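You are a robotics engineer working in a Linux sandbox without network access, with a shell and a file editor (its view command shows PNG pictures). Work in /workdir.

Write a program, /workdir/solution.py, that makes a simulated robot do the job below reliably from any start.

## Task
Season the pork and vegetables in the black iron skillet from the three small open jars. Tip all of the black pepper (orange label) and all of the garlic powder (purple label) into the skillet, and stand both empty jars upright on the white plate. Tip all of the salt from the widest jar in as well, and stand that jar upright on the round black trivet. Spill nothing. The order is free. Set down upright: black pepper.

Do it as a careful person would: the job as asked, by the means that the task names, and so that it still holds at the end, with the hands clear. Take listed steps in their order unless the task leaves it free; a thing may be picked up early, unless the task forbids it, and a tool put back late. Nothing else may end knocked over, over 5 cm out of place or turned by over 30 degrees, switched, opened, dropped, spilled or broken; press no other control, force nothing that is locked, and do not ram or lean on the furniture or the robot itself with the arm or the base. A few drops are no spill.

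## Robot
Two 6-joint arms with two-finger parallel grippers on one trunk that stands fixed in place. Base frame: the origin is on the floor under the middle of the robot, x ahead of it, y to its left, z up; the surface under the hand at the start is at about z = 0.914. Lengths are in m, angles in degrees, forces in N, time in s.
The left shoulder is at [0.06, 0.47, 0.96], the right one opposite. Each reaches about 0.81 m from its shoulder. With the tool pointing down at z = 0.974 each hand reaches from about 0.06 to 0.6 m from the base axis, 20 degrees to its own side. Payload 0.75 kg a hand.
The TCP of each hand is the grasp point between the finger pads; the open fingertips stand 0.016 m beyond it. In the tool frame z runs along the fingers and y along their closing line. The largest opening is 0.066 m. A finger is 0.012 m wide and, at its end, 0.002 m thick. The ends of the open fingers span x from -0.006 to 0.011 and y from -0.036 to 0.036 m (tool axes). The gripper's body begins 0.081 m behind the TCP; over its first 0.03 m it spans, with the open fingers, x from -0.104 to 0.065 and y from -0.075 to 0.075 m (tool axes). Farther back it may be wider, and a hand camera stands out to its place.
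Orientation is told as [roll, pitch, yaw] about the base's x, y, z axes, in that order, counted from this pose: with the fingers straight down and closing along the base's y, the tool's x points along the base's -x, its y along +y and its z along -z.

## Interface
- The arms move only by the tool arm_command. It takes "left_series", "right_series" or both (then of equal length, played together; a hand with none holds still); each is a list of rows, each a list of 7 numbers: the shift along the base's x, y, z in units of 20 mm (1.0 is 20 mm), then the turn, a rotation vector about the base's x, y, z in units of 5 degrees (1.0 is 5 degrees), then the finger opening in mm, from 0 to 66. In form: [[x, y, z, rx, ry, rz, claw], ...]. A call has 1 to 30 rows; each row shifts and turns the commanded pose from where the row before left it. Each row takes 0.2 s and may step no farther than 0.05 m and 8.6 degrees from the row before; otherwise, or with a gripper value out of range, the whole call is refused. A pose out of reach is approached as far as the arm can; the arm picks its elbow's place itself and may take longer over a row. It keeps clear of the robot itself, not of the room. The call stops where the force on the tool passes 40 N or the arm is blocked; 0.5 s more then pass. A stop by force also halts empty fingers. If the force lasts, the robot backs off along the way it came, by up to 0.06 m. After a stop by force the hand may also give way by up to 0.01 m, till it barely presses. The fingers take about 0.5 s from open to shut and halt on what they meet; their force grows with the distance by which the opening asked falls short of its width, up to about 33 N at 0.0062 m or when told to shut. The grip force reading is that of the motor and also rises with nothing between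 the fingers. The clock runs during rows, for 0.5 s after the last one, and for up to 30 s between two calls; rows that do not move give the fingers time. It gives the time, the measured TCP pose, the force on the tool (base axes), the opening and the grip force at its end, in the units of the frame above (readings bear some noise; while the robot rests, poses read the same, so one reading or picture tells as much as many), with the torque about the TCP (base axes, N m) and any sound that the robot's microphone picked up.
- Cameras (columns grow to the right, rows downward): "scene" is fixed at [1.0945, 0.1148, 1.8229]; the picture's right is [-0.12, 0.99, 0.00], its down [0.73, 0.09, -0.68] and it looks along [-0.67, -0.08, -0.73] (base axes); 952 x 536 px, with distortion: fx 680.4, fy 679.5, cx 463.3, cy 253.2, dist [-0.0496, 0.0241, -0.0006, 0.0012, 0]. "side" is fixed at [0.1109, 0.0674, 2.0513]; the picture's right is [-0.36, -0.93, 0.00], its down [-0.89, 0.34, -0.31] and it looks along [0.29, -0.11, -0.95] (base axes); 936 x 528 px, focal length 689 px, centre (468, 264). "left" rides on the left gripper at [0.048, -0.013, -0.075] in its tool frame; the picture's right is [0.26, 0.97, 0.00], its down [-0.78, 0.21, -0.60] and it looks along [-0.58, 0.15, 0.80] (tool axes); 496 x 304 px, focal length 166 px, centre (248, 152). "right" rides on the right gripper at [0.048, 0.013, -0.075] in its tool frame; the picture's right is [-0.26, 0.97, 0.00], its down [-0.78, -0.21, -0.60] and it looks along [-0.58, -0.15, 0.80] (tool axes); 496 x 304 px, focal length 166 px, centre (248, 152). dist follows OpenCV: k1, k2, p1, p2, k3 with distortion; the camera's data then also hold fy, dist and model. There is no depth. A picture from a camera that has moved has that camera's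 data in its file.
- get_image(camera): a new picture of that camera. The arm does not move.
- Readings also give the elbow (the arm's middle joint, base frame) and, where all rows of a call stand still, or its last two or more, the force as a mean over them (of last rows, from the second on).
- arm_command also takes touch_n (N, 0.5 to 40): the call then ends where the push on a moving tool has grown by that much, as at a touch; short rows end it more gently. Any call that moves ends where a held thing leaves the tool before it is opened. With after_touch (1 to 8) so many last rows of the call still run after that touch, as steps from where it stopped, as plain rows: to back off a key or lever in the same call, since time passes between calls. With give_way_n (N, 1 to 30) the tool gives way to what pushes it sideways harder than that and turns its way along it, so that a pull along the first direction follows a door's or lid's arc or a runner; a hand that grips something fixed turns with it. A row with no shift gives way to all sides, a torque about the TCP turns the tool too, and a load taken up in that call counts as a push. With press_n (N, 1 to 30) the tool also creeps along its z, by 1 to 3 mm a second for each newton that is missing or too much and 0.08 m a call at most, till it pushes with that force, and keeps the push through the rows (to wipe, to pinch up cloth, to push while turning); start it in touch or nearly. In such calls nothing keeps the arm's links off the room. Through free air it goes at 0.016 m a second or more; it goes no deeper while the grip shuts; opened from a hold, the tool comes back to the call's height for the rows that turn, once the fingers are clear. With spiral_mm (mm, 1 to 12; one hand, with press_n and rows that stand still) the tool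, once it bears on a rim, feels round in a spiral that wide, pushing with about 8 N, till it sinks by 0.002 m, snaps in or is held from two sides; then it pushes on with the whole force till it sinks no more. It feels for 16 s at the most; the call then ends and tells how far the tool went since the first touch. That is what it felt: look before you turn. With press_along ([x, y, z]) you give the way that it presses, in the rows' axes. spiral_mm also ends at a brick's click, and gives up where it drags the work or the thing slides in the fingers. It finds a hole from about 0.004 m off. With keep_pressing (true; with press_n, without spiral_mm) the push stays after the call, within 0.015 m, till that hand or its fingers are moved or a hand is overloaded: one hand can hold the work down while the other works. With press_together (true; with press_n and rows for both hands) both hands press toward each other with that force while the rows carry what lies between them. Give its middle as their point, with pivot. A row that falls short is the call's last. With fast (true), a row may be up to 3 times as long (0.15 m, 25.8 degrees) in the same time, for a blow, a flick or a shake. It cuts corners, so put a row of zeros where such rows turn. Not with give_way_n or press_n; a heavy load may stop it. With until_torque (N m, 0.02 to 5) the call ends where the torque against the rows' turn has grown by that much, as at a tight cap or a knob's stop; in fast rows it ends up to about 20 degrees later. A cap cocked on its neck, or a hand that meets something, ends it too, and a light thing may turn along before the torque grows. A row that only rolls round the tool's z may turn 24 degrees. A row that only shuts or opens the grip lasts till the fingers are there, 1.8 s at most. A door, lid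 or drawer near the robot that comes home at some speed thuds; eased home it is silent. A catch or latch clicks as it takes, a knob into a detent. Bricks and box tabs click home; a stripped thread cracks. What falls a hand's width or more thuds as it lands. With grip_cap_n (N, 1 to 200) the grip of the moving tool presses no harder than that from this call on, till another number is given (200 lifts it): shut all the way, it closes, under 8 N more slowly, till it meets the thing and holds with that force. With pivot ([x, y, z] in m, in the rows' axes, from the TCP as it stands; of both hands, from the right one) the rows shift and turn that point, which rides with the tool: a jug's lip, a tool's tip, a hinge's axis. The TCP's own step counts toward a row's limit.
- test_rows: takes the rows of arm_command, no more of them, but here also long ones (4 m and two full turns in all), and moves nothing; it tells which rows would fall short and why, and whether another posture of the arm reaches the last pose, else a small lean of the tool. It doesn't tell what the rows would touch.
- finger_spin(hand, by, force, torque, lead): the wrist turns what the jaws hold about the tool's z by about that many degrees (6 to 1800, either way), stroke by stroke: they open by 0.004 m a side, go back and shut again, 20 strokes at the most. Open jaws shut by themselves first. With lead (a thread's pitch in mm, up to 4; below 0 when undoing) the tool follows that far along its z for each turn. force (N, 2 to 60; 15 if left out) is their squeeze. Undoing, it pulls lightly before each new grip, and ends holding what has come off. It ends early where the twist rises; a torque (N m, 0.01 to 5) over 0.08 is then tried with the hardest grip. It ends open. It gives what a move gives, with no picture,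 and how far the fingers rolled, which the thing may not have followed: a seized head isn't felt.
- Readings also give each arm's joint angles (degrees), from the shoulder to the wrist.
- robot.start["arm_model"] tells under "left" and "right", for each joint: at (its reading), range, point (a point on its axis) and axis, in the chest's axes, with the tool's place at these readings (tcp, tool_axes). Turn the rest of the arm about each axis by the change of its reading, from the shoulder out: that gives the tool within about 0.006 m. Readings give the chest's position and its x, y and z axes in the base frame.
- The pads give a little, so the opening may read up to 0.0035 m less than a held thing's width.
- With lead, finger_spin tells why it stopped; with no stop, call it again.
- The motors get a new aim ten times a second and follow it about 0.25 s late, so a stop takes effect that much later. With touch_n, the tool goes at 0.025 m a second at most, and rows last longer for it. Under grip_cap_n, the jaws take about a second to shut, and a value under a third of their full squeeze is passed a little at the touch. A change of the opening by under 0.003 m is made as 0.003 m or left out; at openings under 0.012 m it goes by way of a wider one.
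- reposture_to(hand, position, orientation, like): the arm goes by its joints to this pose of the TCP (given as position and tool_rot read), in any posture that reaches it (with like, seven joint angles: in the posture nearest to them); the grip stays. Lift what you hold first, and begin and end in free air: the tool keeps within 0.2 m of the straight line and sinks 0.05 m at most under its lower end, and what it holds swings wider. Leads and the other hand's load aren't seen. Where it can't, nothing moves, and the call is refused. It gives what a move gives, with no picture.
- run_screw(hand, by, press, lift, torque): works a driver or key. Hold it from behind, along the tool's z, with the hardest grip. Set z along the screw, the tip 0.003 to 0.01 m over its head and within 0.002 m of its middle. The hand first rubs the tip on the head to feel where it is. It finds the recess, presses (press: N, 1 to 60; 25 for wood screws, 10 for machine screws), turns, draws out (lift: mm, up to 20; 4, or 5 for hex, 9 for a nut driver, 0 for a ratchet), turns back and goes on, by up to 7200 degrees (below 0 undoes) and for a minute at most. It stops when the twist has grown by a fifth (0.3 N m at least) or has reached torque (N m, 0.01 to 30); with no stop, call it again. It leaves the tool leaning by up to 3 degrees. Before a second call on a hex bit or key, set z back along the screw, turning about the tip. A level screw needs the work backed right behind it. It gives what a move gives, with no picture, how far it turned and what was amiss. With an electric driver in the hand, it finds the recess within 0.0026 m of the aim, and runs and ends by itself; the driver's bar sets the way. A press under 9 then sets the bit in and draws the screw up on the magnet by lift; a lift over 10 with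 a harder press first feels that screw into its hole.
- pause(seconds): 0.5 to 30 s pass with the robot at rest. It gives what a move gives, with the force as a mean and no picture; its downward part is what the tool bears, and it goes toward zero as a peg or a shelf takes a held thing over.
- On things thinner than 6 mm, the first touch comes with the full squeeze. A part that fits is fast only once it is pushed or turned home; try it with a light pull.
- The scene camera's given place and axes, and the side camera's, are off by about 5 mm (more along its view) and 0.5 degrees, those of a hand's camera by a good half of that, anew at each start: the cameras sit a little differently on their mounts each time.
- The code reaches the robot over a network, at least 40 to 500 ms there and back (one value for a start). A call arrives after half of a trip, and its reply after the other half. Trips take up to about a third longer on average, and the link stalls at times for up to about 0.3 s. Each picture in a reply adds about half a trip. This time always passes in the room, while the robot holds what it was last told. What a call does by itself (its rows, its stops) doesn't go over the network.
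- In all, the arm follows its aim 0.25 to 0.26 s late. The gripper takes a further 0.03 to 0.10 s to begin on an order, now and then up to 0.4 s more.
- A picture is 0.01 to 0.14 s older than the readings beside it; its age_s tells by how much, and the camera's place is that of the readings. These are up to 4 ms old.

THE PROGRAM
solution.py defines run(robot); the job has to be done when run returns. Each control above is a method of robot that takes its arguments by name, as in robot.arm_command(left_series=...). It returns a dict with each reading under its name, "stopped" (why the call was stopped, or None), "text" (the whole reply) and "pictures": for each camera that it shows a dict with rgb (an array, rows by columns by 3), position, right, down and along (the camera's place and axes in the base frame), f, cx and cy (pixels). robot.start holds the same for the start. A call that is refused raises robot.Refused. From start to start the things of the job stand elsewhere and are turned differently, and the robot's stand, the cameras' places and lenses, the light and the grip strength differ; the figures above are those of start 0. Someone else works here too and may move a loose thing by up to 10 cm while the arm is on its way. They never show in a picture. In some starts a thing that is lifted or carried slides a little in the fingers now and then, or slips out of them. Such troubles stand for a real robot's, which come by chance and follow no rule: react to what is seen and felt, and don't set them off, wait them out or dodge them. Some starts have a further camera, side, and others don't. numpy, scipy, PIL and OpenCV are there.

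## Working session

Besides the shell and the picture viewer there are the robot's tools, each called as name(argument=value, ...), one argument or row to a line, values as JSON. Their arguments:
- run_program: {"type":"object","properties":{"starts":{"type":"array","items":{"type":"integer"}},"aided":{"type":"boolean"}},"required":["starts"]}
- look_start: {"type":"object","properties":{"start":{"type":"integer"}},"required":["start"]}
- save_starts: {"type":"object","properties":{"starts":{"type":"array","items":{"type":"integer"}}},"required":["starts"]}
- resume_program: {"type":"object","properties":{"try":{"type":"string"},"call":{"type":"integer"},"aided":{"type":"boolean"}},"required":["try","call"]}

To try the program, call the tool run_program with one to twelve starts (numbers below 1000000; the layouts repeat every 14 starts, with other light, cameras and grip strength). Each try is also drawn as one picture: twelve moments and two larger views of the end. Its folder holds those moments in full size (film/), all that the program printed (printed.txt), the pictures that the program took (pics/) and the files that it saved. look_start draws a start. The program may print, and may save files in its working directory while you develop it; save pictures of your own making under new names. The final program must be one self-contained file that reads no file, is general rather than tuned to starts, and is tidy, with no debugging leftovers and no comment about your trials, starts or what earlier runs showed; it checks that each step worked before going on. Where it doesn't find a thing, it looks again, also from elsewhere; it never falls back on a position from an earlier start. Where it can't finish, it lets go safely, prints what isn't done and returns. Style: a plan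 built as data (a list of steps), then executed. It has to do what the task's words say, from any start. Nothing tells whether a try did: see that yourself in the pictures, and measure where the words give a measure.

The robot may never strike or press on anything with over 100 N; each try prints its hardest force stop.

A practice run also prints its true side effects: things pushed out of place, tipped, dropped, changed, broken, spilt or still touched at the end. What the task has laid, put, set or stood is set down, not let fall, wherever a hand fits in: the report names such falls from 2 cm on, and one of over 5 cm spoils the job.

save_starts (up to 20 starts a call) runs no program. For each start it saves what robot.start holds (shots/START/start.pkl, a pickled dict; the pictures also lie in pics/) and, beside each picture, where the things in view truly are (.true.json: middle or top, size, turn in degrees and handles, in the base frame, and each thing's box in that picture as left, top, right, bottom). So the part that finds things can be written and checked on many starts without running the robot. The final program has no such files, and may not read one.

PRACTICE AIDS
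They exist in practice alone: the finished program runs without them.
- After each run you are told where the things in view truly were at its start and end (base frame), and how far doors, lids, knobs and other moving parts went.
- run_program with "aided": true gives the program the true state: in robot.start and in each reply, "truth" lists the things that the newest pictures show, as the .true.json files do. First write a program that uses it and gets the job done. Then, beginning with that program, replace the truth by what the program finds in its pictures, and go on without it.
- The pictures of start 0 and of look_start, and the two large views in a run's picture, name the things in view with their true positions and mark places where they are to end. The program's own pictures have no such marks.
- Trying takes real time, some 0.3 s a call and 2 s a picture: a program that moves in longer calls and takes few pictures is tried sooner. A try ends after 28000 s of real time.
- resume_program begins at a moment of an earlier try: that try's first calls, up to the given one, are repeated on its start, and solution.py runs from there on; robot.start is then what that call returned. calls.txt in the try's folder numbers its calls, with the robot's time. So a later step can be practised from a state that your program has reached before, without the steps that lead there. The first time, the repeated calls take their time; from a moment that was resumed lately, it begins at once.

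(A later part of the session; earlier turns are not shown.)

run_program(
  starts=[2,13,5,12],
  aided=true,
)

```text
start 2: the program ran to its end; ended at 508 s after 226 calls; force stops 0; side effects: none; picture: runs/015_start2/film.png
truly, at the start (base frame, m): coarse salt jar middle [0.65, -0.267, 0.954], turned -102.0 degrees; iron skillet middle [0.623, 0.0, 0.945], turned 0.0 degrees; trivet middle [0.489, -0.276, 0.923], turned 77.0 degrees; garlic powder jar middle [0.654, 0.277, 0.957], turned 4.0 degrees; side plate middle [0.504, 0.274, 0.924], turned 83.0 degrees; black pepper jar middle [0.638, 0.452, 0.957], turned 164.0 degrees; oven mode dial middle [0.367, -0.63, 0.812], turned to 0.0 degrees (shut 0.0, open 270.0); carrot slice middle [0.51, 0.0, 0.925], turned -90.0 degrees; smoked pork chunk middle [0.559, 0.047, 0.928], turned -90.0 degrees; rice glass middle [0.54, -0.75, 0.96], turned -90.0 degrees; smoked pork chunk middle [0.521, -0.051, 0.928], turned -90.0 degrees
truly, at the end (base frame, m): coarse salt jar middle [0.49, -0.286, 0.972], turned -114.0 degrees; iron skillet middle [0.623, 0.0, 0.945], turned 0.0 degrees; trivet middle [0.489, -0.276, 0.923], turned 77.0 degrees; garlic powder jar middle [0.541, 0.269, 0.963], turned 0.0 degrees; side plate middle [0.504, 0.274, 0.924], turned 83.0 degrees; black pepper jar middle [0.471, 0.291, 0.963], turned -30.0 degrees; oven mode dial middle [0.367, -0.63, 0.812], turned to 0.0 degrees (shut 0.0, open 270.0); carrot slice middle [0.51, 0.0, 0.925], turned -90.0 degrees; smoked pork chunk middle [0.559, 0.047, 0.928], turned -90.0 degrees; rice glass middle [0.54, -0.75, 0.96], turned -90.0 degrees; smoked pork chunk middle [0.521, -0.051, 0.928], turned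 -90.0 degrees
truly, parts that move: oven mode dial turns from 0 (shut) to 270 (open) degrees: 0 at the start, 0 to 0 on the way, 0 at the end; top drawer slides from 0 (shut) to 475 (open) mm: 0 at the start, 0 to 0 on the way, 0 at the end; rear left burner knob turns from 0 (shut) to 150 (open) degrees: 0 at the start, 0 to 0 on the way, 0 at the end; pepper mill crank turns from 0 (shut) to 360 (open) degrees: 0 at the start, 0 to 0 on the way, 0 at the end; front left burner knob turns from 0 (shut) to 150 (open) degrees: 0 at the start, 0 to 0 on the way, 0 at the end
take, garlic powder jar: the goal is out of the left arm's reach
take, black pepper jar: test: toppled 90
retrieve, black pepper jar: the hand camera does not see the black pepper jar in its place
All three jars are emptied and stand in place.

start 13: the program ran to its end; ended at 608 s after 236 calls; force stops 5, the hardest at 48 N; side effects: salt jar tipped; garlic jar tipped; picture: runs/015_start13/film.png
truly, at the start (base frame, m): coarse salt jar middle [0.513, -0.271, 0.954], turned 162.0 degrees; iron skillet middle [0.473, -0.05, 0.945], turned 0.0 degrees; trivet middle [0.335, -0.312, 0.923], turned 71.0 degrees; garlic powder jar middle [0.511, 0.224, 0.957], turned 148.0 degrees; side plate middle [0.351, 0.266, 0.924], turned 96.0 degrees; black pepper jar middle [0.512, 0.391, 0.957], turned 93.0 degrees; rear left burner knob middle [0.569, -0.543, 0.925], turned to 0.0 degrees (shut 0.0, open 150.0); front left burner knob middle [0.569, -0.643, 0.925], turned to 0.0 degrees (shut 0.0, open 150.0); rice glass middle [0.39, -0.8, 0.96], turned -90.0 degrees; oven mode dial middle [0.217, -0.68, 0.812], turned to 0.0 degrees (shut 0.0, open 270.0); coarse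 salt cap middle [0.62, -0.33, 0.922], turned -90.0 degrees; pepper mill crank middle [0.715, -0.394, 1.047], turned to 0.0 degrees (shut 0.0, open 360.0); smoked pork chunk middle [0.371, -0.101, 0.928], turned -90.0 degrees; top drawer middle [0.478, -0.299, 0.784], slid to 0.0 (shut 0.0, open 0.475); pot holder middle [0.653, 0.333, 0.917], its own corners [[0.552, 0.425, 0.917], [0.56, 0.238, 0.917], [0.747, 0.244, 0.917], [0.74, 0.431, 0.917]], 100% lying open
truly, at the end (base frame, m): coarse salt jar middle [0.511, -0.272, 0.941], turned 148.0 degrees; iron skillet middle [0.473, -0.05, 0.945], turned 0.0 degrees; trivet middle [0.335, -0.312, 0.923], turned 71.0 degrees; garlic powder jar middle [0.485, 0.282, 0.934], turned -156.0 degrees; side plate middle [0.351, 0.266, 0.924], turned 96.0 degrees; black pepper jar middle [0.39, 0.239, 0.963], turned -131.0 degrees; rear left burner knob middle [0.569, -0.543, 0.925], turned to 0.0 degrees (shut 0.0, open 150.0); front left burner knob middle [0.569, -0.643, 0.925], turned to 0.0 degrees (shut 0.0, open 150.0); rice glass middle [0.39, -0.8, 0.96], turned -90.0 degrees; oven mode dial middle [0.217, -0.68, 0.812], turned to 0.0 degrees (shut 0.0, open 270.0); coarse salt cap middle [0.62, -0.33, 0.922], turned -90.0 degrees; pepper mill crank middle [0.715, -0.394, 1.047], turned to 0.0 degrees (shut 0.0, open 360.0); smoked pork chunk middle [0.371, -0.101, 0.928], turned -90.0 degrees; pot holder middle [0.653, 0.333, 0.917], its own corners [[0.552, 0.425, 0.917], [0.56, 0.238, 0.917], [0.747, 0.244, 0.917], [0.74, 0.431, 0.917]], 100% lying open
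truly, parts that move: rear left burner knob turns from 0 (shut) to 150 (open) degrees: 0 at the start, 0 to 0 on the way, 0 at the end; front left burner knob turns from 0 (shut) to 150 (open) degrees: 0 at the start, 0 to 0 on the way, 0 at the end; oven mode dial turns from 0 (shut) to 270 (open) degrees: 0 at the start, 0 to 0 on the way, 0 at the end; pepper mill crank turns from 0 (shut) to 360 (open) degrees: 0 at the start, 0 to 0 on the way, 0 at the end; top drawer slides from 0 (shut) to 475 (open) mm: 0 at the start, 0 to 0 on the way, 0 at the end
take, garlic powder jar: test: toppled 90
take, garlic powder jar: the goal is out of the left arm's reach
take, garlic powder jar: the goal is out of the left arm's reach
take, garlic powder jar: the goal is out of the left arm's reach
take, garlic powder jar: the goal is out of the left arm's reach
take, garlic powder jar: the goal is out of the left arm's reach
take, garlic powder jar: the goal is out of the left arm's reach
take, garlic powder jar: the goal is out of the left arm's reach
take, garlic powder jar: the goal is out of the left arm's reach
take, black pepper jar: test: toppled 90
take, salt jar: the salt jar has slid in the fingers
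put_back, salt jar: the right arm was stopped: stopped in row 2 (right hand): the force on the tool passed its limit at 40 N (the readings are from after the stop); the commanded pose is now the measured one
put_back, salt jar: the right arm was stopped: stopped in row 3 (right hand): the force on the tool passed its limit at 41 N (the readings are from after the stop); the commanded pose is now the measured one
put_back, salt jar: the right arm was stopped: stopped in row 3 (right hand): the force on the tool passed its limit at 48 N (the readings are from after the stop); the commanded pose is now the measured one
put_back, salt jar: the right arm was stopped: stopped in row 3 (right hand): the force on the tool passed its limit at 41 N (the readings are from after the stop); the commanded pose is now the measured one
put_back, salt jar: the right arm was stopped: stopped in row 3 (right hand): the force on the tool passed its limit at 41 N (the readings are from after the stop); the commanded pose is now the measured one
take, salt jar: the hand camera does not see the salt jar in its place
take, salt jar: the hand camera does not see the salt jar in its place
take, salt jar: the hand camera does not see the salt jar in its place
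Not done: the garlic powder jar is not emptied; the salt jar is not emptied; the garlic powder jar does not stand on the plate; the salt jar does not stand on the trivet

start 5: the program ran to its end; ended at 663 s after 210 calls; force stops 0; side effects: pepper jar tipped; picture: runs/015_start5/film.png
truly, at the start (base frame, m): coarse salt jar middle [0.612, -0.306, 0.954], turned -109.0 degrees; iron skillet middle [0.573, -0.05, 0.945], turned 0.0 degrees; trivet middle [0.47, -0.33, 0.923], turned -91.0 degrees; garlic powder jar middle [0.612, 0.12, 0.957], turned 27.0 degrees; side plate middle [0.442, 0.233, 0.924], turned 78.0 degrees; black pepper jar middle [0.608, 0.351, 0.957], turned -29.0 degrees; oven mode dial middle [0.317, -0.68, 0.812], turned to 0.0 degrees (shut 0.0, open 270.0); rice glass middle [0.49, -0.8, 0.96], turned -90.0 degrees; rear left burner knob middle [0.669, -0.543, 0.925], turned to 0.0 degrees (shut 0.0, open 150.0)
truly, at the end (base frame, m): coarse salt jar middle [0.473, -0.323, 0.972], turned -107.0 degrees; iron skillet middle [0.573, -0.05, 0.945], turned 0.0 degrees; trivet middle [0.47, -0.33, 0.923], turned -91.0 degrees; garlic powder jar middle [0.478, 0.215, 0.963], turned 35.0 degrees; side plate middle [0.442, 0.233, 0.924], turned 78.0 degrees; black pepper jar middle [0.561, 0.395, 0.934], turned 47.0 degrees; oven mode dial middle [0.317, -0.68, 0.812], turned to 0.0 degrees (shut 0.0, open 270.0); rice glass middle [0.49, -0.8, 0.96], turned -90.0 degrees; rear left burner knob middle [0.669, -0.543, 0.925], turned to 0.0 degrees (shut 0.0, open 150.0)
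truly, parts that move: oven mode dial turns from 0 (shut) to 270 (open) degrees: 0 at the start, 0 to 0 on the way, 0 at the end; rear left burner knob turns from 0 (shut) to 150 (open) degrees: 0 at the start, 0 to 0 on the way, 0 at the end; pepper mill crank turns from 0 (shut) to 360 (open) degrees: 0 at the start, 0 to 0 on the way, 0 at the end; top drawer slides from 0 (shut) to 475 (open) mm: 0 at the start, 0 to 0 on the way, 0 at the end; front left burner knob turns from 0 (shut) to 150 (open) degrees: 0 at the start, 0 to 0 on the way, 0 at the end
take, black pepper jar: test: toppled 90
retrieve, black pepper jar: the hand camera does not see the black pepper jar in its place
retrieve, black pepper jar: the hand camera does not see the black pepper jar in its place
retrieve, black pepper jar: the hand camera does not see the black pepper jar in its place
retrieve, black pepper jar: the hand camera does not see the black pepper jar in its place
retrieve, black pepper jar: the hand camera does not see the black pepper jar in its place
retrieve, black pepper jar: the hand camera does not see the black pepper jar in its place
retrieve, black pepper jar: the hand camera does not see the black pepper jar in its place
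retrieve, black pepper jar: the hand camera does not see the black pepper jar in its place
take, garlic powder jar: the goal is out of the left arm's reach
Not done: the black pepper jar is not emptied; the black pepper jar does not stand on the plate

start 12: the program ran to its end; ended at 1056 s after 302 calls; force stops 0; side effects: garlic jar tipped; picture: runs/015_start12/film.png
truly, at the start (base frame, m): coarse salt jar middle [0.613, -0.148, 0.954], turned 81.0 degrees; iron skillet middle [0.573, 0.05, 0.945], turned 0.0 degrees; trivet middle [0.429, -0.198, 0.923], turned 86.0 degrees; garlic powder jar middle [0.595, 0.268, 0.957], turned -108.0 degrees; side plate middle [0.428, 0.333, 0.924], turned -93.0 degrees; black pepper jar middle [0.594, 0.393, 0.957], turned -19.0 degrees; oven mode dial middle [0.317, -0.58, 0.812], turned to 0.0 degrees (shut 0.0, open 270.0); rice glass middle [0.49, -0.7, 0.96], turned -90.0 degrees; carrot slice middle [0.46, 0.05, 0.925], turned -90.0 degrees; smoked pork chunk middle [0.509, 0.097, 0.928], turned -90.0 degrees; smoked pork chunk middle [0.471, -0.001, 0.928], turned -90.0 degrees; onion sliver middle [0.561, 0.069, 0.923], turned -90.0 degrees; rear left burner knob middle [0.669, -0.443, 0.925], turned to 0.0 degrees (shut 0.0, open 150.0); onion piece middle [0.521, -0.004, 0.925], turned -83.0 degrees; front left burner knob middle [0.669, -0.543, 0.925], turned to 0.0 degrees (shut 0.0, open 150.0); onion piece middle [0.539, 0.004, 0.922], turned -90.0 degrees
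truly, at the end (base frame, m): coarse salt jar middle [0.428, -0.2, 0.972], turned 74.0 degrees; iron skillet middle [0.588, 0.098, 0.945], turned 3.0 degrees; trivet middle [0.429, -0.198, 0.923], turned 86.0 degrees; garlic powder jar middle [0.544, 0.234, 0.934], turned 83.0 degrees; side plate middle [0.427, 0.335, 0.924], turned -96.0 degrees; black pepper jar middle [0.397, 0.33, 0.963], turned 154.0 degrees; carrot slice middle [0.474, 0.092, 0.925], turned -87.0 degrees; rice glass middle [0.49, -0.7, 0.96], turned -90.0 degrees; oven mode dial middle [0.317, -0.58, 0.812], turned to 0.0 degrees (shut 0.0, open 270.0); smoked pork chunk middle [0.522, 0.142, 0.928], turned -87.0 degrees; smoked pork chunk middle [0.481, 0.038, 0.928], turned -86.0 degrees; onion piece middle [0.522, 0.039, 0.922], turned -82.0 degrees; onion sliver middle [0.574, 0.115, 0.923], turned -88.0 degrees; onion piece middle [0.555, 0.048, 0.922], turned -88.0 degrees; rear left burner knob middle [0.669, -0.443, 0.925], turned to 0.0 degrees (shut 0.0, open 150.0); front left burner knob middle [0.669, -0.543, 0.925], turned to 0.0 degrees (shut 0.0, open 150.0)
truly, parts that move: oven mode dial turns from 0 (shut) to 270 (open) degrees: 0 at the start, 0 to 0 on the way, 0 at the end; rear left burner knob turns from 0 (shut) to 150 (open) degrees: 0 at the start, 0 to 0 on the way, 0 at the end; front left burner knob turns from 0 (shut) to 150 (open) degrees: 0 at the start, 0 to 0 on the way, 0 at the end; pepper mill crank turns from 0 (shut) to 360 (open) degrees: 0 at the start, 0 to 0 on the way, 0 at the end; top drawer slides from 0 (shut) to 475 (open) mm: 0 at the start, 0 to 0 on the way, 0 at the end; second drawer slides from 0 (shut) to 475 (open) mm: 0 at the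 start, 0 to 0 on the way, 0 at the end
take, garlic powder jar: test: toppled 90
retrieve, garlic powder jar: the hand camera does not see the garlic powder jar in its place
retrieve, garlic powder jar: the fingers missed the garlic powder jar
take, garlic powder jar: the goal is out of the left arm's reach
take, garlic powder jar: the goal is out of the left arm's reach
take, garlic powder jar: the goal is out of the left arm's reach
take, garlic powder jar: the goal is out of the left arm's reach
take, garlic powder jar: the goal is out of the left arm's reach
take, garlic powder jar: the goal is out of the left arm's reach
take, black pepper jar: test: toppled 90
Not done: the garlic powder jar is not emptied; the garlic powder jar does not stand on the plate
```

```bash
cd /workdir; f=runs/015_start13/out.txt; n=$(grep -n 'has slid' $f | head -1 | cut -d: -f1); sed -n "$((n-11)),$((n+30))p" $f | grep -v fixed_views | cut -c1-150; grep -h 'fallen' runs/015*/out.txt | uniq | cut -c1-130 | head -30
```

```text
134 _take/take/close_on/sight/look pic right
      fit salt jar s0.73 shift [-0.3  0.4 -0.8] err [ 1.1 -2.5  1. ]
135 _take/take/close_on/move/follow t407.6 r 8 d [ 25.1  36.6 -42.2] at [ 0.5149 -0.2718  0.949 ] F [-14.2, -3.5, 1.2] w 0.0659 
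136 _take/take/close_on/sight/look pic right
      fit salt jar s0.72 shift [-1.9  1.5 -1.7] err [-0.8 -1.  -0.8]
137 _take/take/close_on/set_claw t409.8 r 5 d [0. 0. 0.] at [ 0.5165 -0.2697  0.949 ] F [-8.7, -1.3, 0.6] w 0.0503 
138 _take/take/rise/move/follow t413.4 r 15 d [ -3.9  -1.1 138.6] at [ 0.5181 -0.27    1.0656] F [1.7, 0.8, -9.8] w 0.0472 
      TRUE coarse salt jar [0.514, -0.276, 1.044] tilt 3
139 _take/take/watch_grip/look pic right
      fit salt jar s0.42 shift [  0.5 -17.4  24.2] err [  3.  -14.9  43.1]
      grip ok height 19.8 true 62.6 foot [-27.3471   0.       2.7671]
>>> take, salt jar: the salt jar has slid in the fingers
      locate garlic powder jar [ 0.608 -0.22   0.914] err [ 123. -502.    8.]
142 put_back/swing/follow t416.6 r 5 d [  4.7  14.7 -56.7] at [ 0.5205 -0.258   1.0347] F [2.1, -0.2, 5.8] w 0.0472 
      TRUE coarse salt jar [0.517, -0.263, 1.014] tilt 3
143 put_back/move/follow t418.3 r 5 d [  0.4   1.6 -60.9] at [ 0.5202 -0.2554  0.9754] F [4.2, -0.3, 8.4] w 0.0472 
      TRUE coarse salt jar [0.516, -0.259, 0.955] tilt 3
144 put_back/set_down/move/follow t419.7 r 4 d [  2.2  -2.  -25.6] at [ 0.5242 -0.2513  0.9748] F [0.9, -0.2, 26.1] w 0.0468 
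      TRUE coarse salt jar [0.519, -0.256, 0.955] tilt 6
145 put_back/set_down/move/follow t420.9 r 3 d [ -2.2  -5.8 -25.3] at [ 0.5247 -0.2511  0.9736] F [-8.2, -2.6, 38.1] w 0.0468 
146 put_back/set_down/move/follow t421.9 r 3 d [ -2.9  -4.9 -23.6] at [ 0.5243 -0.2509  0.9749] F [-3.3, 1.3, -1.2] w 0.0472 stopped in row 2 (right h
>>> put_back, salt jar: the right arm was stopped: stopped in row 2 (right hand): the force on the tool passed its limit at 40 N (the readings are fro
147 recover/rise/move/follow t424.5 r 10 d [ -0.9  -0.4 107.8] at [ 0.5273 -0.2503  1.0623] F [1.3, 1.4, -9.5] w 0.0472 
      TRUE coarse salt jar [0.523, -0.257, 1.042] tilt 6
      TRUE coarse salt jar [0.524, -0.256, 1.044] tilt 5
      locate garlic powder jar [ 0.608 -0.22   0.914] err [ 123. -502.    8.]
150 put_back/swing/follow t427.0 r 4 d [ -4.1  -6.1 -53.8] at [ 0.5199 -0.2563  1.0343] F [1.5, 0.0, 5.1] w 0.0472 
      TRUE coarse salt jar [0.515, -0.263, 1.015] tilt 7
151 put_back/move/follow t428.4 r 4 d [  0.1   1.9 -60.5] at [ 0.5205 -0.2565  0.9752] F [3.3, 0.4, 8.8] w 0.0472 
      TRUE coarse salt jar [0.515, -0.262, 0.956] tilt 8
152 put_back/set_down/move/follow t429.9 r 4 d [  1.3   0.4 -25.4] at [ 0.5256 -0.2511  0.9752] F [3.0, 0.0, 24.6] w 0.0468 
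      TRUE coarse salt jar [0.519, -0.257, 0.957] tilt 13
153 put_back/set_down/move/follow t431.4 r 3 d [ -3.   -7.4 -25.6] at [ 0.5261 -0.2509  0.9756] F [-4.5, -0.5, -0.6] w 0.0472 stopped in row 3 (right 
      TRUE coarse salt jar [0.521, -0.257, 0.957] tilt 14
>>> put_back, salt jar: the right arm was stopped: stopped in row 3 (right hand): the force on the tool passed its limit at 41 N (the readings are fro
154 recover/rise/move/follow t434.0 r 10 d [ -0.9  -0.4 107.1] at [ 0.5294 -0.2499  1.0628] F [1.5, 0.7, -10.0] w 0.0472 
      TRUE coarse salt jar [0.524, -0.258, 1.043] tilt 15
>>>   fallen garlic powder jar true [0.536, 0.215, 0.934] 90 (array([0.5344, 0.22  , 0.934 ]), np.float64(170.0))
>>>   fallen garlic powder jar true [0.536, 0.215, 0.934] 90 (array([0.5334, 0.2183, 0.934 ]), np.float64(180.0))
>>>   fallen garlic powder jar true [0.544, 0.234, 0.934] 90 None
>>>   fallen black pepper jar true [0.54, 0.425, 0.934] 90 (array([0.537 , 0.4269, 0.934 ]), np.float64(150.0))
>>>   fallen garlic powder jar true [0.485, 0.282, 0.934] 90 None
>>>   fallen black pepper jar true [0.457, 0.424, 0.934] 90 (array([0.452 , 0.4241, 0.934 ]), np.float64(140.0))
>>>   fallen garlic powder jar true [0.654, 0.277, 0.957] 0 None
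>>>   fallen black pepper jar true [0.583, 0.481, 0.934] 90 (array([0.5835, 0.4759, 0.934 ]), np.float64(150.0))
>>>   fallen black pepper jar true [0.583, 0.481, 0.934] 90 (array([0.5848, 0.4748, 0.934 ]), np.float64(150.0))
>>>   fallen black pepper jar true [0.561, 0.395, 0.934] 90 (array([0.5594, 0.3852, 0.934 ]), np.float64(130.0))
>>>   fallen black pepper jar true [0.561, 0.395, 0.934] 90 (array([0.5607, 0.3846, 0.934 ]), np.float64(130.0))
>>>   fallen black pepper jar true [0.561, 0.395, 0.934] 90 (array([0.5594, 0.3847, 0.934 ]), np.float64(130.0))
>>>   fallen black pepper jar true [0.561, 0.395, 0.934] 90 (array([0.5599, 0.3852, 0.934 ]), np.float64(130.0))
>>>   fallen black pepper jar true [0.561, 0.395, 0.934] 90 (array([0.5601, 0.3853, 0.934 ]), np.float64(130.0))
>>>   fallen black pepper jar true [0.561, 0.395, 0.934] 90 (array([0.5593, 0.3854, 0.934 ]), np.float64(130.0))
>>>   fallen black pepper jar true [0.561, 0.395, 0.934] 90 (array([0.5606, 0.3864, 0.934 ]), np.float64(130.0))
>>>   fallen black pepper jar true [0.561, 0.395, 0.934] 90 (array([0.5599, 0.3845, 0.934 ]), np.float64(130.0))
>>>   fallen garlic powder jar true [0.612, 0.12, 0.957] 0 None
```

```bash
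cd /workdir; for s in 5 12 2; do f=runs/015_start$s/out.txt; n=$(grep -n 'fallen.* 90 (' $f | head -1 | cut -d: -f1); echo == $s; sed -n "$((n+1)),$((n+$([ $s = 12 ] && echo 48 || echo 13)))p" $f | grep -v -E 'fixed_views|park' | cut -c1-140; done
```

```text
== 5
21 retrieve/swing/follow t87.2 l 26 d [ 228.3  -40.  -108.9] at [0.5205 0.428  1.0654] F [0.3, -0.3, 5.5] w 0.066 
22 retrieve/close_on/move/follow t89.6 l 7 d [  0.4   0.7 -68.2] at [0.5211 0.4296 0.9986] F [3.0, 0.5, 6.8] w 0.066 
23 retrieve/close_on/sight/look pic left
      fit black pepper jar s0.24 shift [-5.4 14.4  7. ] err [-25.  26. -39.]
>>> retrieve, black pepper jar: the hand camera does not see the black pepper jar in its place
24 recover/rise/move/follow t94.0 l 11 d [-22.   27.   93.3] at [0.5027 0.4586 1.0734] F [-0.1, -0.9, -10.4] w 0.066 
>>>   fallen black pepper jar true [0.561, 0.395, 0.934] 90 (array([0.5607, 0.3846, 0.934 ]), np.float64(130.0))
28 retrieve/swing/follow t118.5 l 26 d [ 228.4  -38.4 -105.8] at [0.5228 0.4288 1.0653] F [3.2, 0.2, 7.0] w 0.066 
29 retrieve/close_on/move/follow t121.0 l 7 d [ -0.8  -2.6 -68.1] at [0.5217 0.4277 0.9997] F [3.2, 0.5, 7.5] w 0.066 
30 retrieve/close_on/sight/look pic left
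== 12
23 retrieve/swing/follow t94.2 l 27 d [ 201.3   12.  -133.2] at [0.4802 0.2315 1.0748] F [14.2, -10.9, 3.7] w 0.0659 
24 retrieve/close_on/move/follow t96.4 l 6 d [  3.   -5.5 -91.2] at [0.4818 0.2298 1.0029] F [0.2, 0.3, 6.7] w 0.0659 
25 retrieve/close_on/sight/look pic left
      fit garlic powder jar s0.28 shift [  7.2 -13.7  -3.4] err [-21.9  -3.9 -50.4]
26 retrieve/close_on/move/follow t98.8 l 2 d [ 11.4 -16.5   1.6] at [0.4899 0.2156 0.9982] F [-10.2, 9.3, -2.3] w 0.0659 
27 retrieve/close_on/sight/look pic left
      fit garlic powder jar s0.25 shift [-0.3  0.8  0.5] err [-22.2  -3.  -50. ]
>>> retrieve, garlic powder jar: the hand camera does not see the garlic powder jar in its place
28 recover/rise/move/follow t102.9 l 10 d [-34.8   7.3  89.2] at [0.4594 0.2183 1.0714] F [1.0, -2.0, -8.1] w 0.0659 
>>>   fallen garlic powder jar true [0.536, 0.215, 0.934] 90 (array([0.5334, 0.2183, 0.934 ]), np.float64(180.0))
32 retrieve/swing/follow t128.9 l 24 d [ 200.8    4.3 -142. ] at [0.4776 0.2219 1.0726] F [2.4, -3.0, 6.0] w 0.0659 
33 retrieve/close_on/move/follow t130.8 l 5 d [  0.6  -4.2 -71.5] at [0.4792 0.2202 1.0049] F [0.6, -0.2, 6.4] w 0.0659 
34 retrieve/close_on/sight/look pic left
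      fit garlic powder jar s0.51 shift [ 1.7 -5.2  1.3] err [-28.9  -1.9 -45.7]
35 retrieve/close_on/move/follow t133.3 l 2 d [ 22.6  -8.3 -13.2] at [0.4973 0.2126 0.9863] F [-11.2, 7.5, -0.8] w 0.0659 
36 retrieve/close_on/sight/look pic left
      fit garlic powder jar s0.51 shift [ 0.   0.1 -1. ] err [-28.9  -1.8 -46.6]
37 retrieve/close_on/move/follow t136.9 l 8 d [ 39.4   1.2 -50.7] at [0.531  0.1948 0.9461] F [-14.5, -0.7, 7.1] w 0.0659 
      TRUE garlic powder jar [0.539, 0.208, 0.933] tilt 91
38 retrieve/close_on/move/follow t138.4 l 3 d [  0.8  22.5 -17.5] at [0.538  0.213  0.9385] F [-3.5, -8.2, 10.7] w 0.0659 
      TRUE iron skillet [0.576, 0.068, 0.945] tilt 0
      TRUE garlic powder jar [0.54, 0.215, 0.934] tilt 90
39 retrieve/close_on/sight/look pic left
      fit garlic powder jar s0.60 shift [ 4.8  3.5 -0.7] err [-28.1   0.7 -43.3]
40 retrieve/close_on/move/follow t140.5 l 1 d [8.3 0.5 4.3] at [0.5405 0.2135 0.9387] F [-17.3, -1.8, 13.0] w 0.0659 
41 retrieve/close_on/move/follow t141.6 l 1 d [-0.4  4.4 -6.5] at [0.5414 0.2142 0.9384] F [-13.8, -6.2, 16.9] w 0.0659 
42 retrieve/close_on/move/follow t142.8 l 1 d [-1.6  4.2 -5.8] at [0.5415 0.2145 0.9382] F [-10.3, -9.8, 18.8] w 0.0659 
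43 retrieve/close_on/move/follow t144.0 l 1 d [ 0.1  2.8 -2.7] at [0.5417 0.2148 0.9383] F [-6.3, -13.7, 21.7] w 0.0659 
44 retrieve/close_on/sight/look pic left
      fit garlic powder jar s0.61 shift [ 0.  -0.3 -0.1] err [-28.1   0.4 -43.5]
45 retrieve/close_on/set_claw t161.2 l 5 d [0. 0. 0.] at [0.5455 0.2199 0.9385] F [-6.7, -9.0, 18.8] w 0.0507 
      TRUE iron skillet [0.593, 0.086, 0.945] tilt 0
      TRUE garlic powder jar [0.543, 0.226, 0.934] tilt 90
>>> retrieve, garlic powder jar: the fingers missed the garlic powder jar
46 recover/set_claw t162.8 l 3 d [0. 0. 0.] at [0.5473 0.2266 0.9386] F [-7.4, -5.4, 23.4] w 0.0659 
      TRUE garlic powder jar [0.544, 0.232, 0.934] tilt 90
47 recover/rise/move/follow t167.2 l 17 d [-31.7  -4.9 157.6] at [0.5173 0.2395 1.0421] F [1.9, -1.0, -7.9] w 0.0657 
      TRUE iron skillet [0.588, 0.098, 0.945] tilt 0
      TRUE garlic powder jar [0.544, 0.234, 0.934] tilt 90
>>>   fallen garlic powder jar true [0.544, 0.234, 0.934] 90 None
== 2
89 retrieve/swing/follow t241.5 l 30 d [ 210.2  209.1 -117. ] at [0.5199 0.4145 1.0937] F [18.4, 1.6, 6.7] w 0.0655 
90 retrieve/swing/follow t244.4 l 11 d [ 11.2  92.6 -24.9] at [0.5296 0.5077 1.0695] F [16.5, 5.0, 4.3] w 0.0655 
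91 retrieve/close_on/move/follow t246.8 l 8 d [  6.4  -4.5 -89.2] at [0.534  0.5019 0.9946] F [2.6, 1.7, 6.8] w 0.0655 
92 retrieve/close_on/sight/look pic left
      fit black pepper jar s0.30 shift [-5.5  8.5  9.1] err [-29.2  17.4 -37.9]
93 retrieve/close_on/move/follow t249.0 l 3 d [-3.3 13.6 35. ] at [0.5295 0.5142 1.0094] F [-0.7, -1.8, -9.4] w 0.0655 
94 retrieve/close_on/sight/look pic left
      fit black pepper jar s0.27 shift [ 3.4 -2.1 -2.8] err [-25.8  15.3 -40.8]
>>> retrieve, black pepper jar: the hand camera does not see the black pepper jar in its place
95 recover/rise/move/follow t251.3 l 4 d [-1.6 -0.4 60.6] at [0.5308 0.5168 1.0705] F [-0.6, -0.2, -10.0] w 0.0655 
```

```bash
cd /workdir; cat build.sh; wc -l src/*.py; ls; ls runs | tail -20
```

```text
#!/bin/sh
cd /workdir
cat src/a_head.py src/b_vision.py src/c_arm.py src/d_plan.py src/e_job.py > final.py
if [ "$1" = final ]; then cp final.py solution.py; else cat final.py src/z_dev.py > solution.py; fi
python3 -m py_compile solution.py && wc -l solution.py
   82 src/a_head.py
  361 src/b_vision.py
  239 src/c_arm.py
  149 src/d_plan.py
  376 src/e_job.py
   55 src/x_lay.py
   12 src/x_res.py
   20 src/x_top.py
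   74 src/z_dev.py
 1368 total
__pycache__
an2.py
build.sh
cand.pkl
col.py
common.py
crop_held.py
crops.py
ed.py
ev1.py
ev2.py
ev3.py
exp1.py
exp2.py
exp3.py
explib.py
fall.pkl
final.py
fing.py
geo.py
hc.py
kin.py
lib.py
mont.py
mv.py
ov.py
pics
runs
sh.py
shots
simplan.py
solution.py
src
start0
summ.py
t_col.py
t_dish.py
t_fall.py
t_fall2.py
t_fall3.py
t_fing.py
t_fing2.py
t_fit.py
t_map.py
t_moved.py
t_on.py
t_ring.py
t_sk.py
t_slide.py
t_tip.py
t_v.py
unwrap.py
v
010_start250003
010_start27
010_start30002
010_start41207
010_start480011
010_start612345
010_start830018
011_start142
012_start0
012_start11
012_start12
012_start2
013_start1
013_start142
013_start480011
014_start142
015_start12
015_start13
015_start2
015_start5
```

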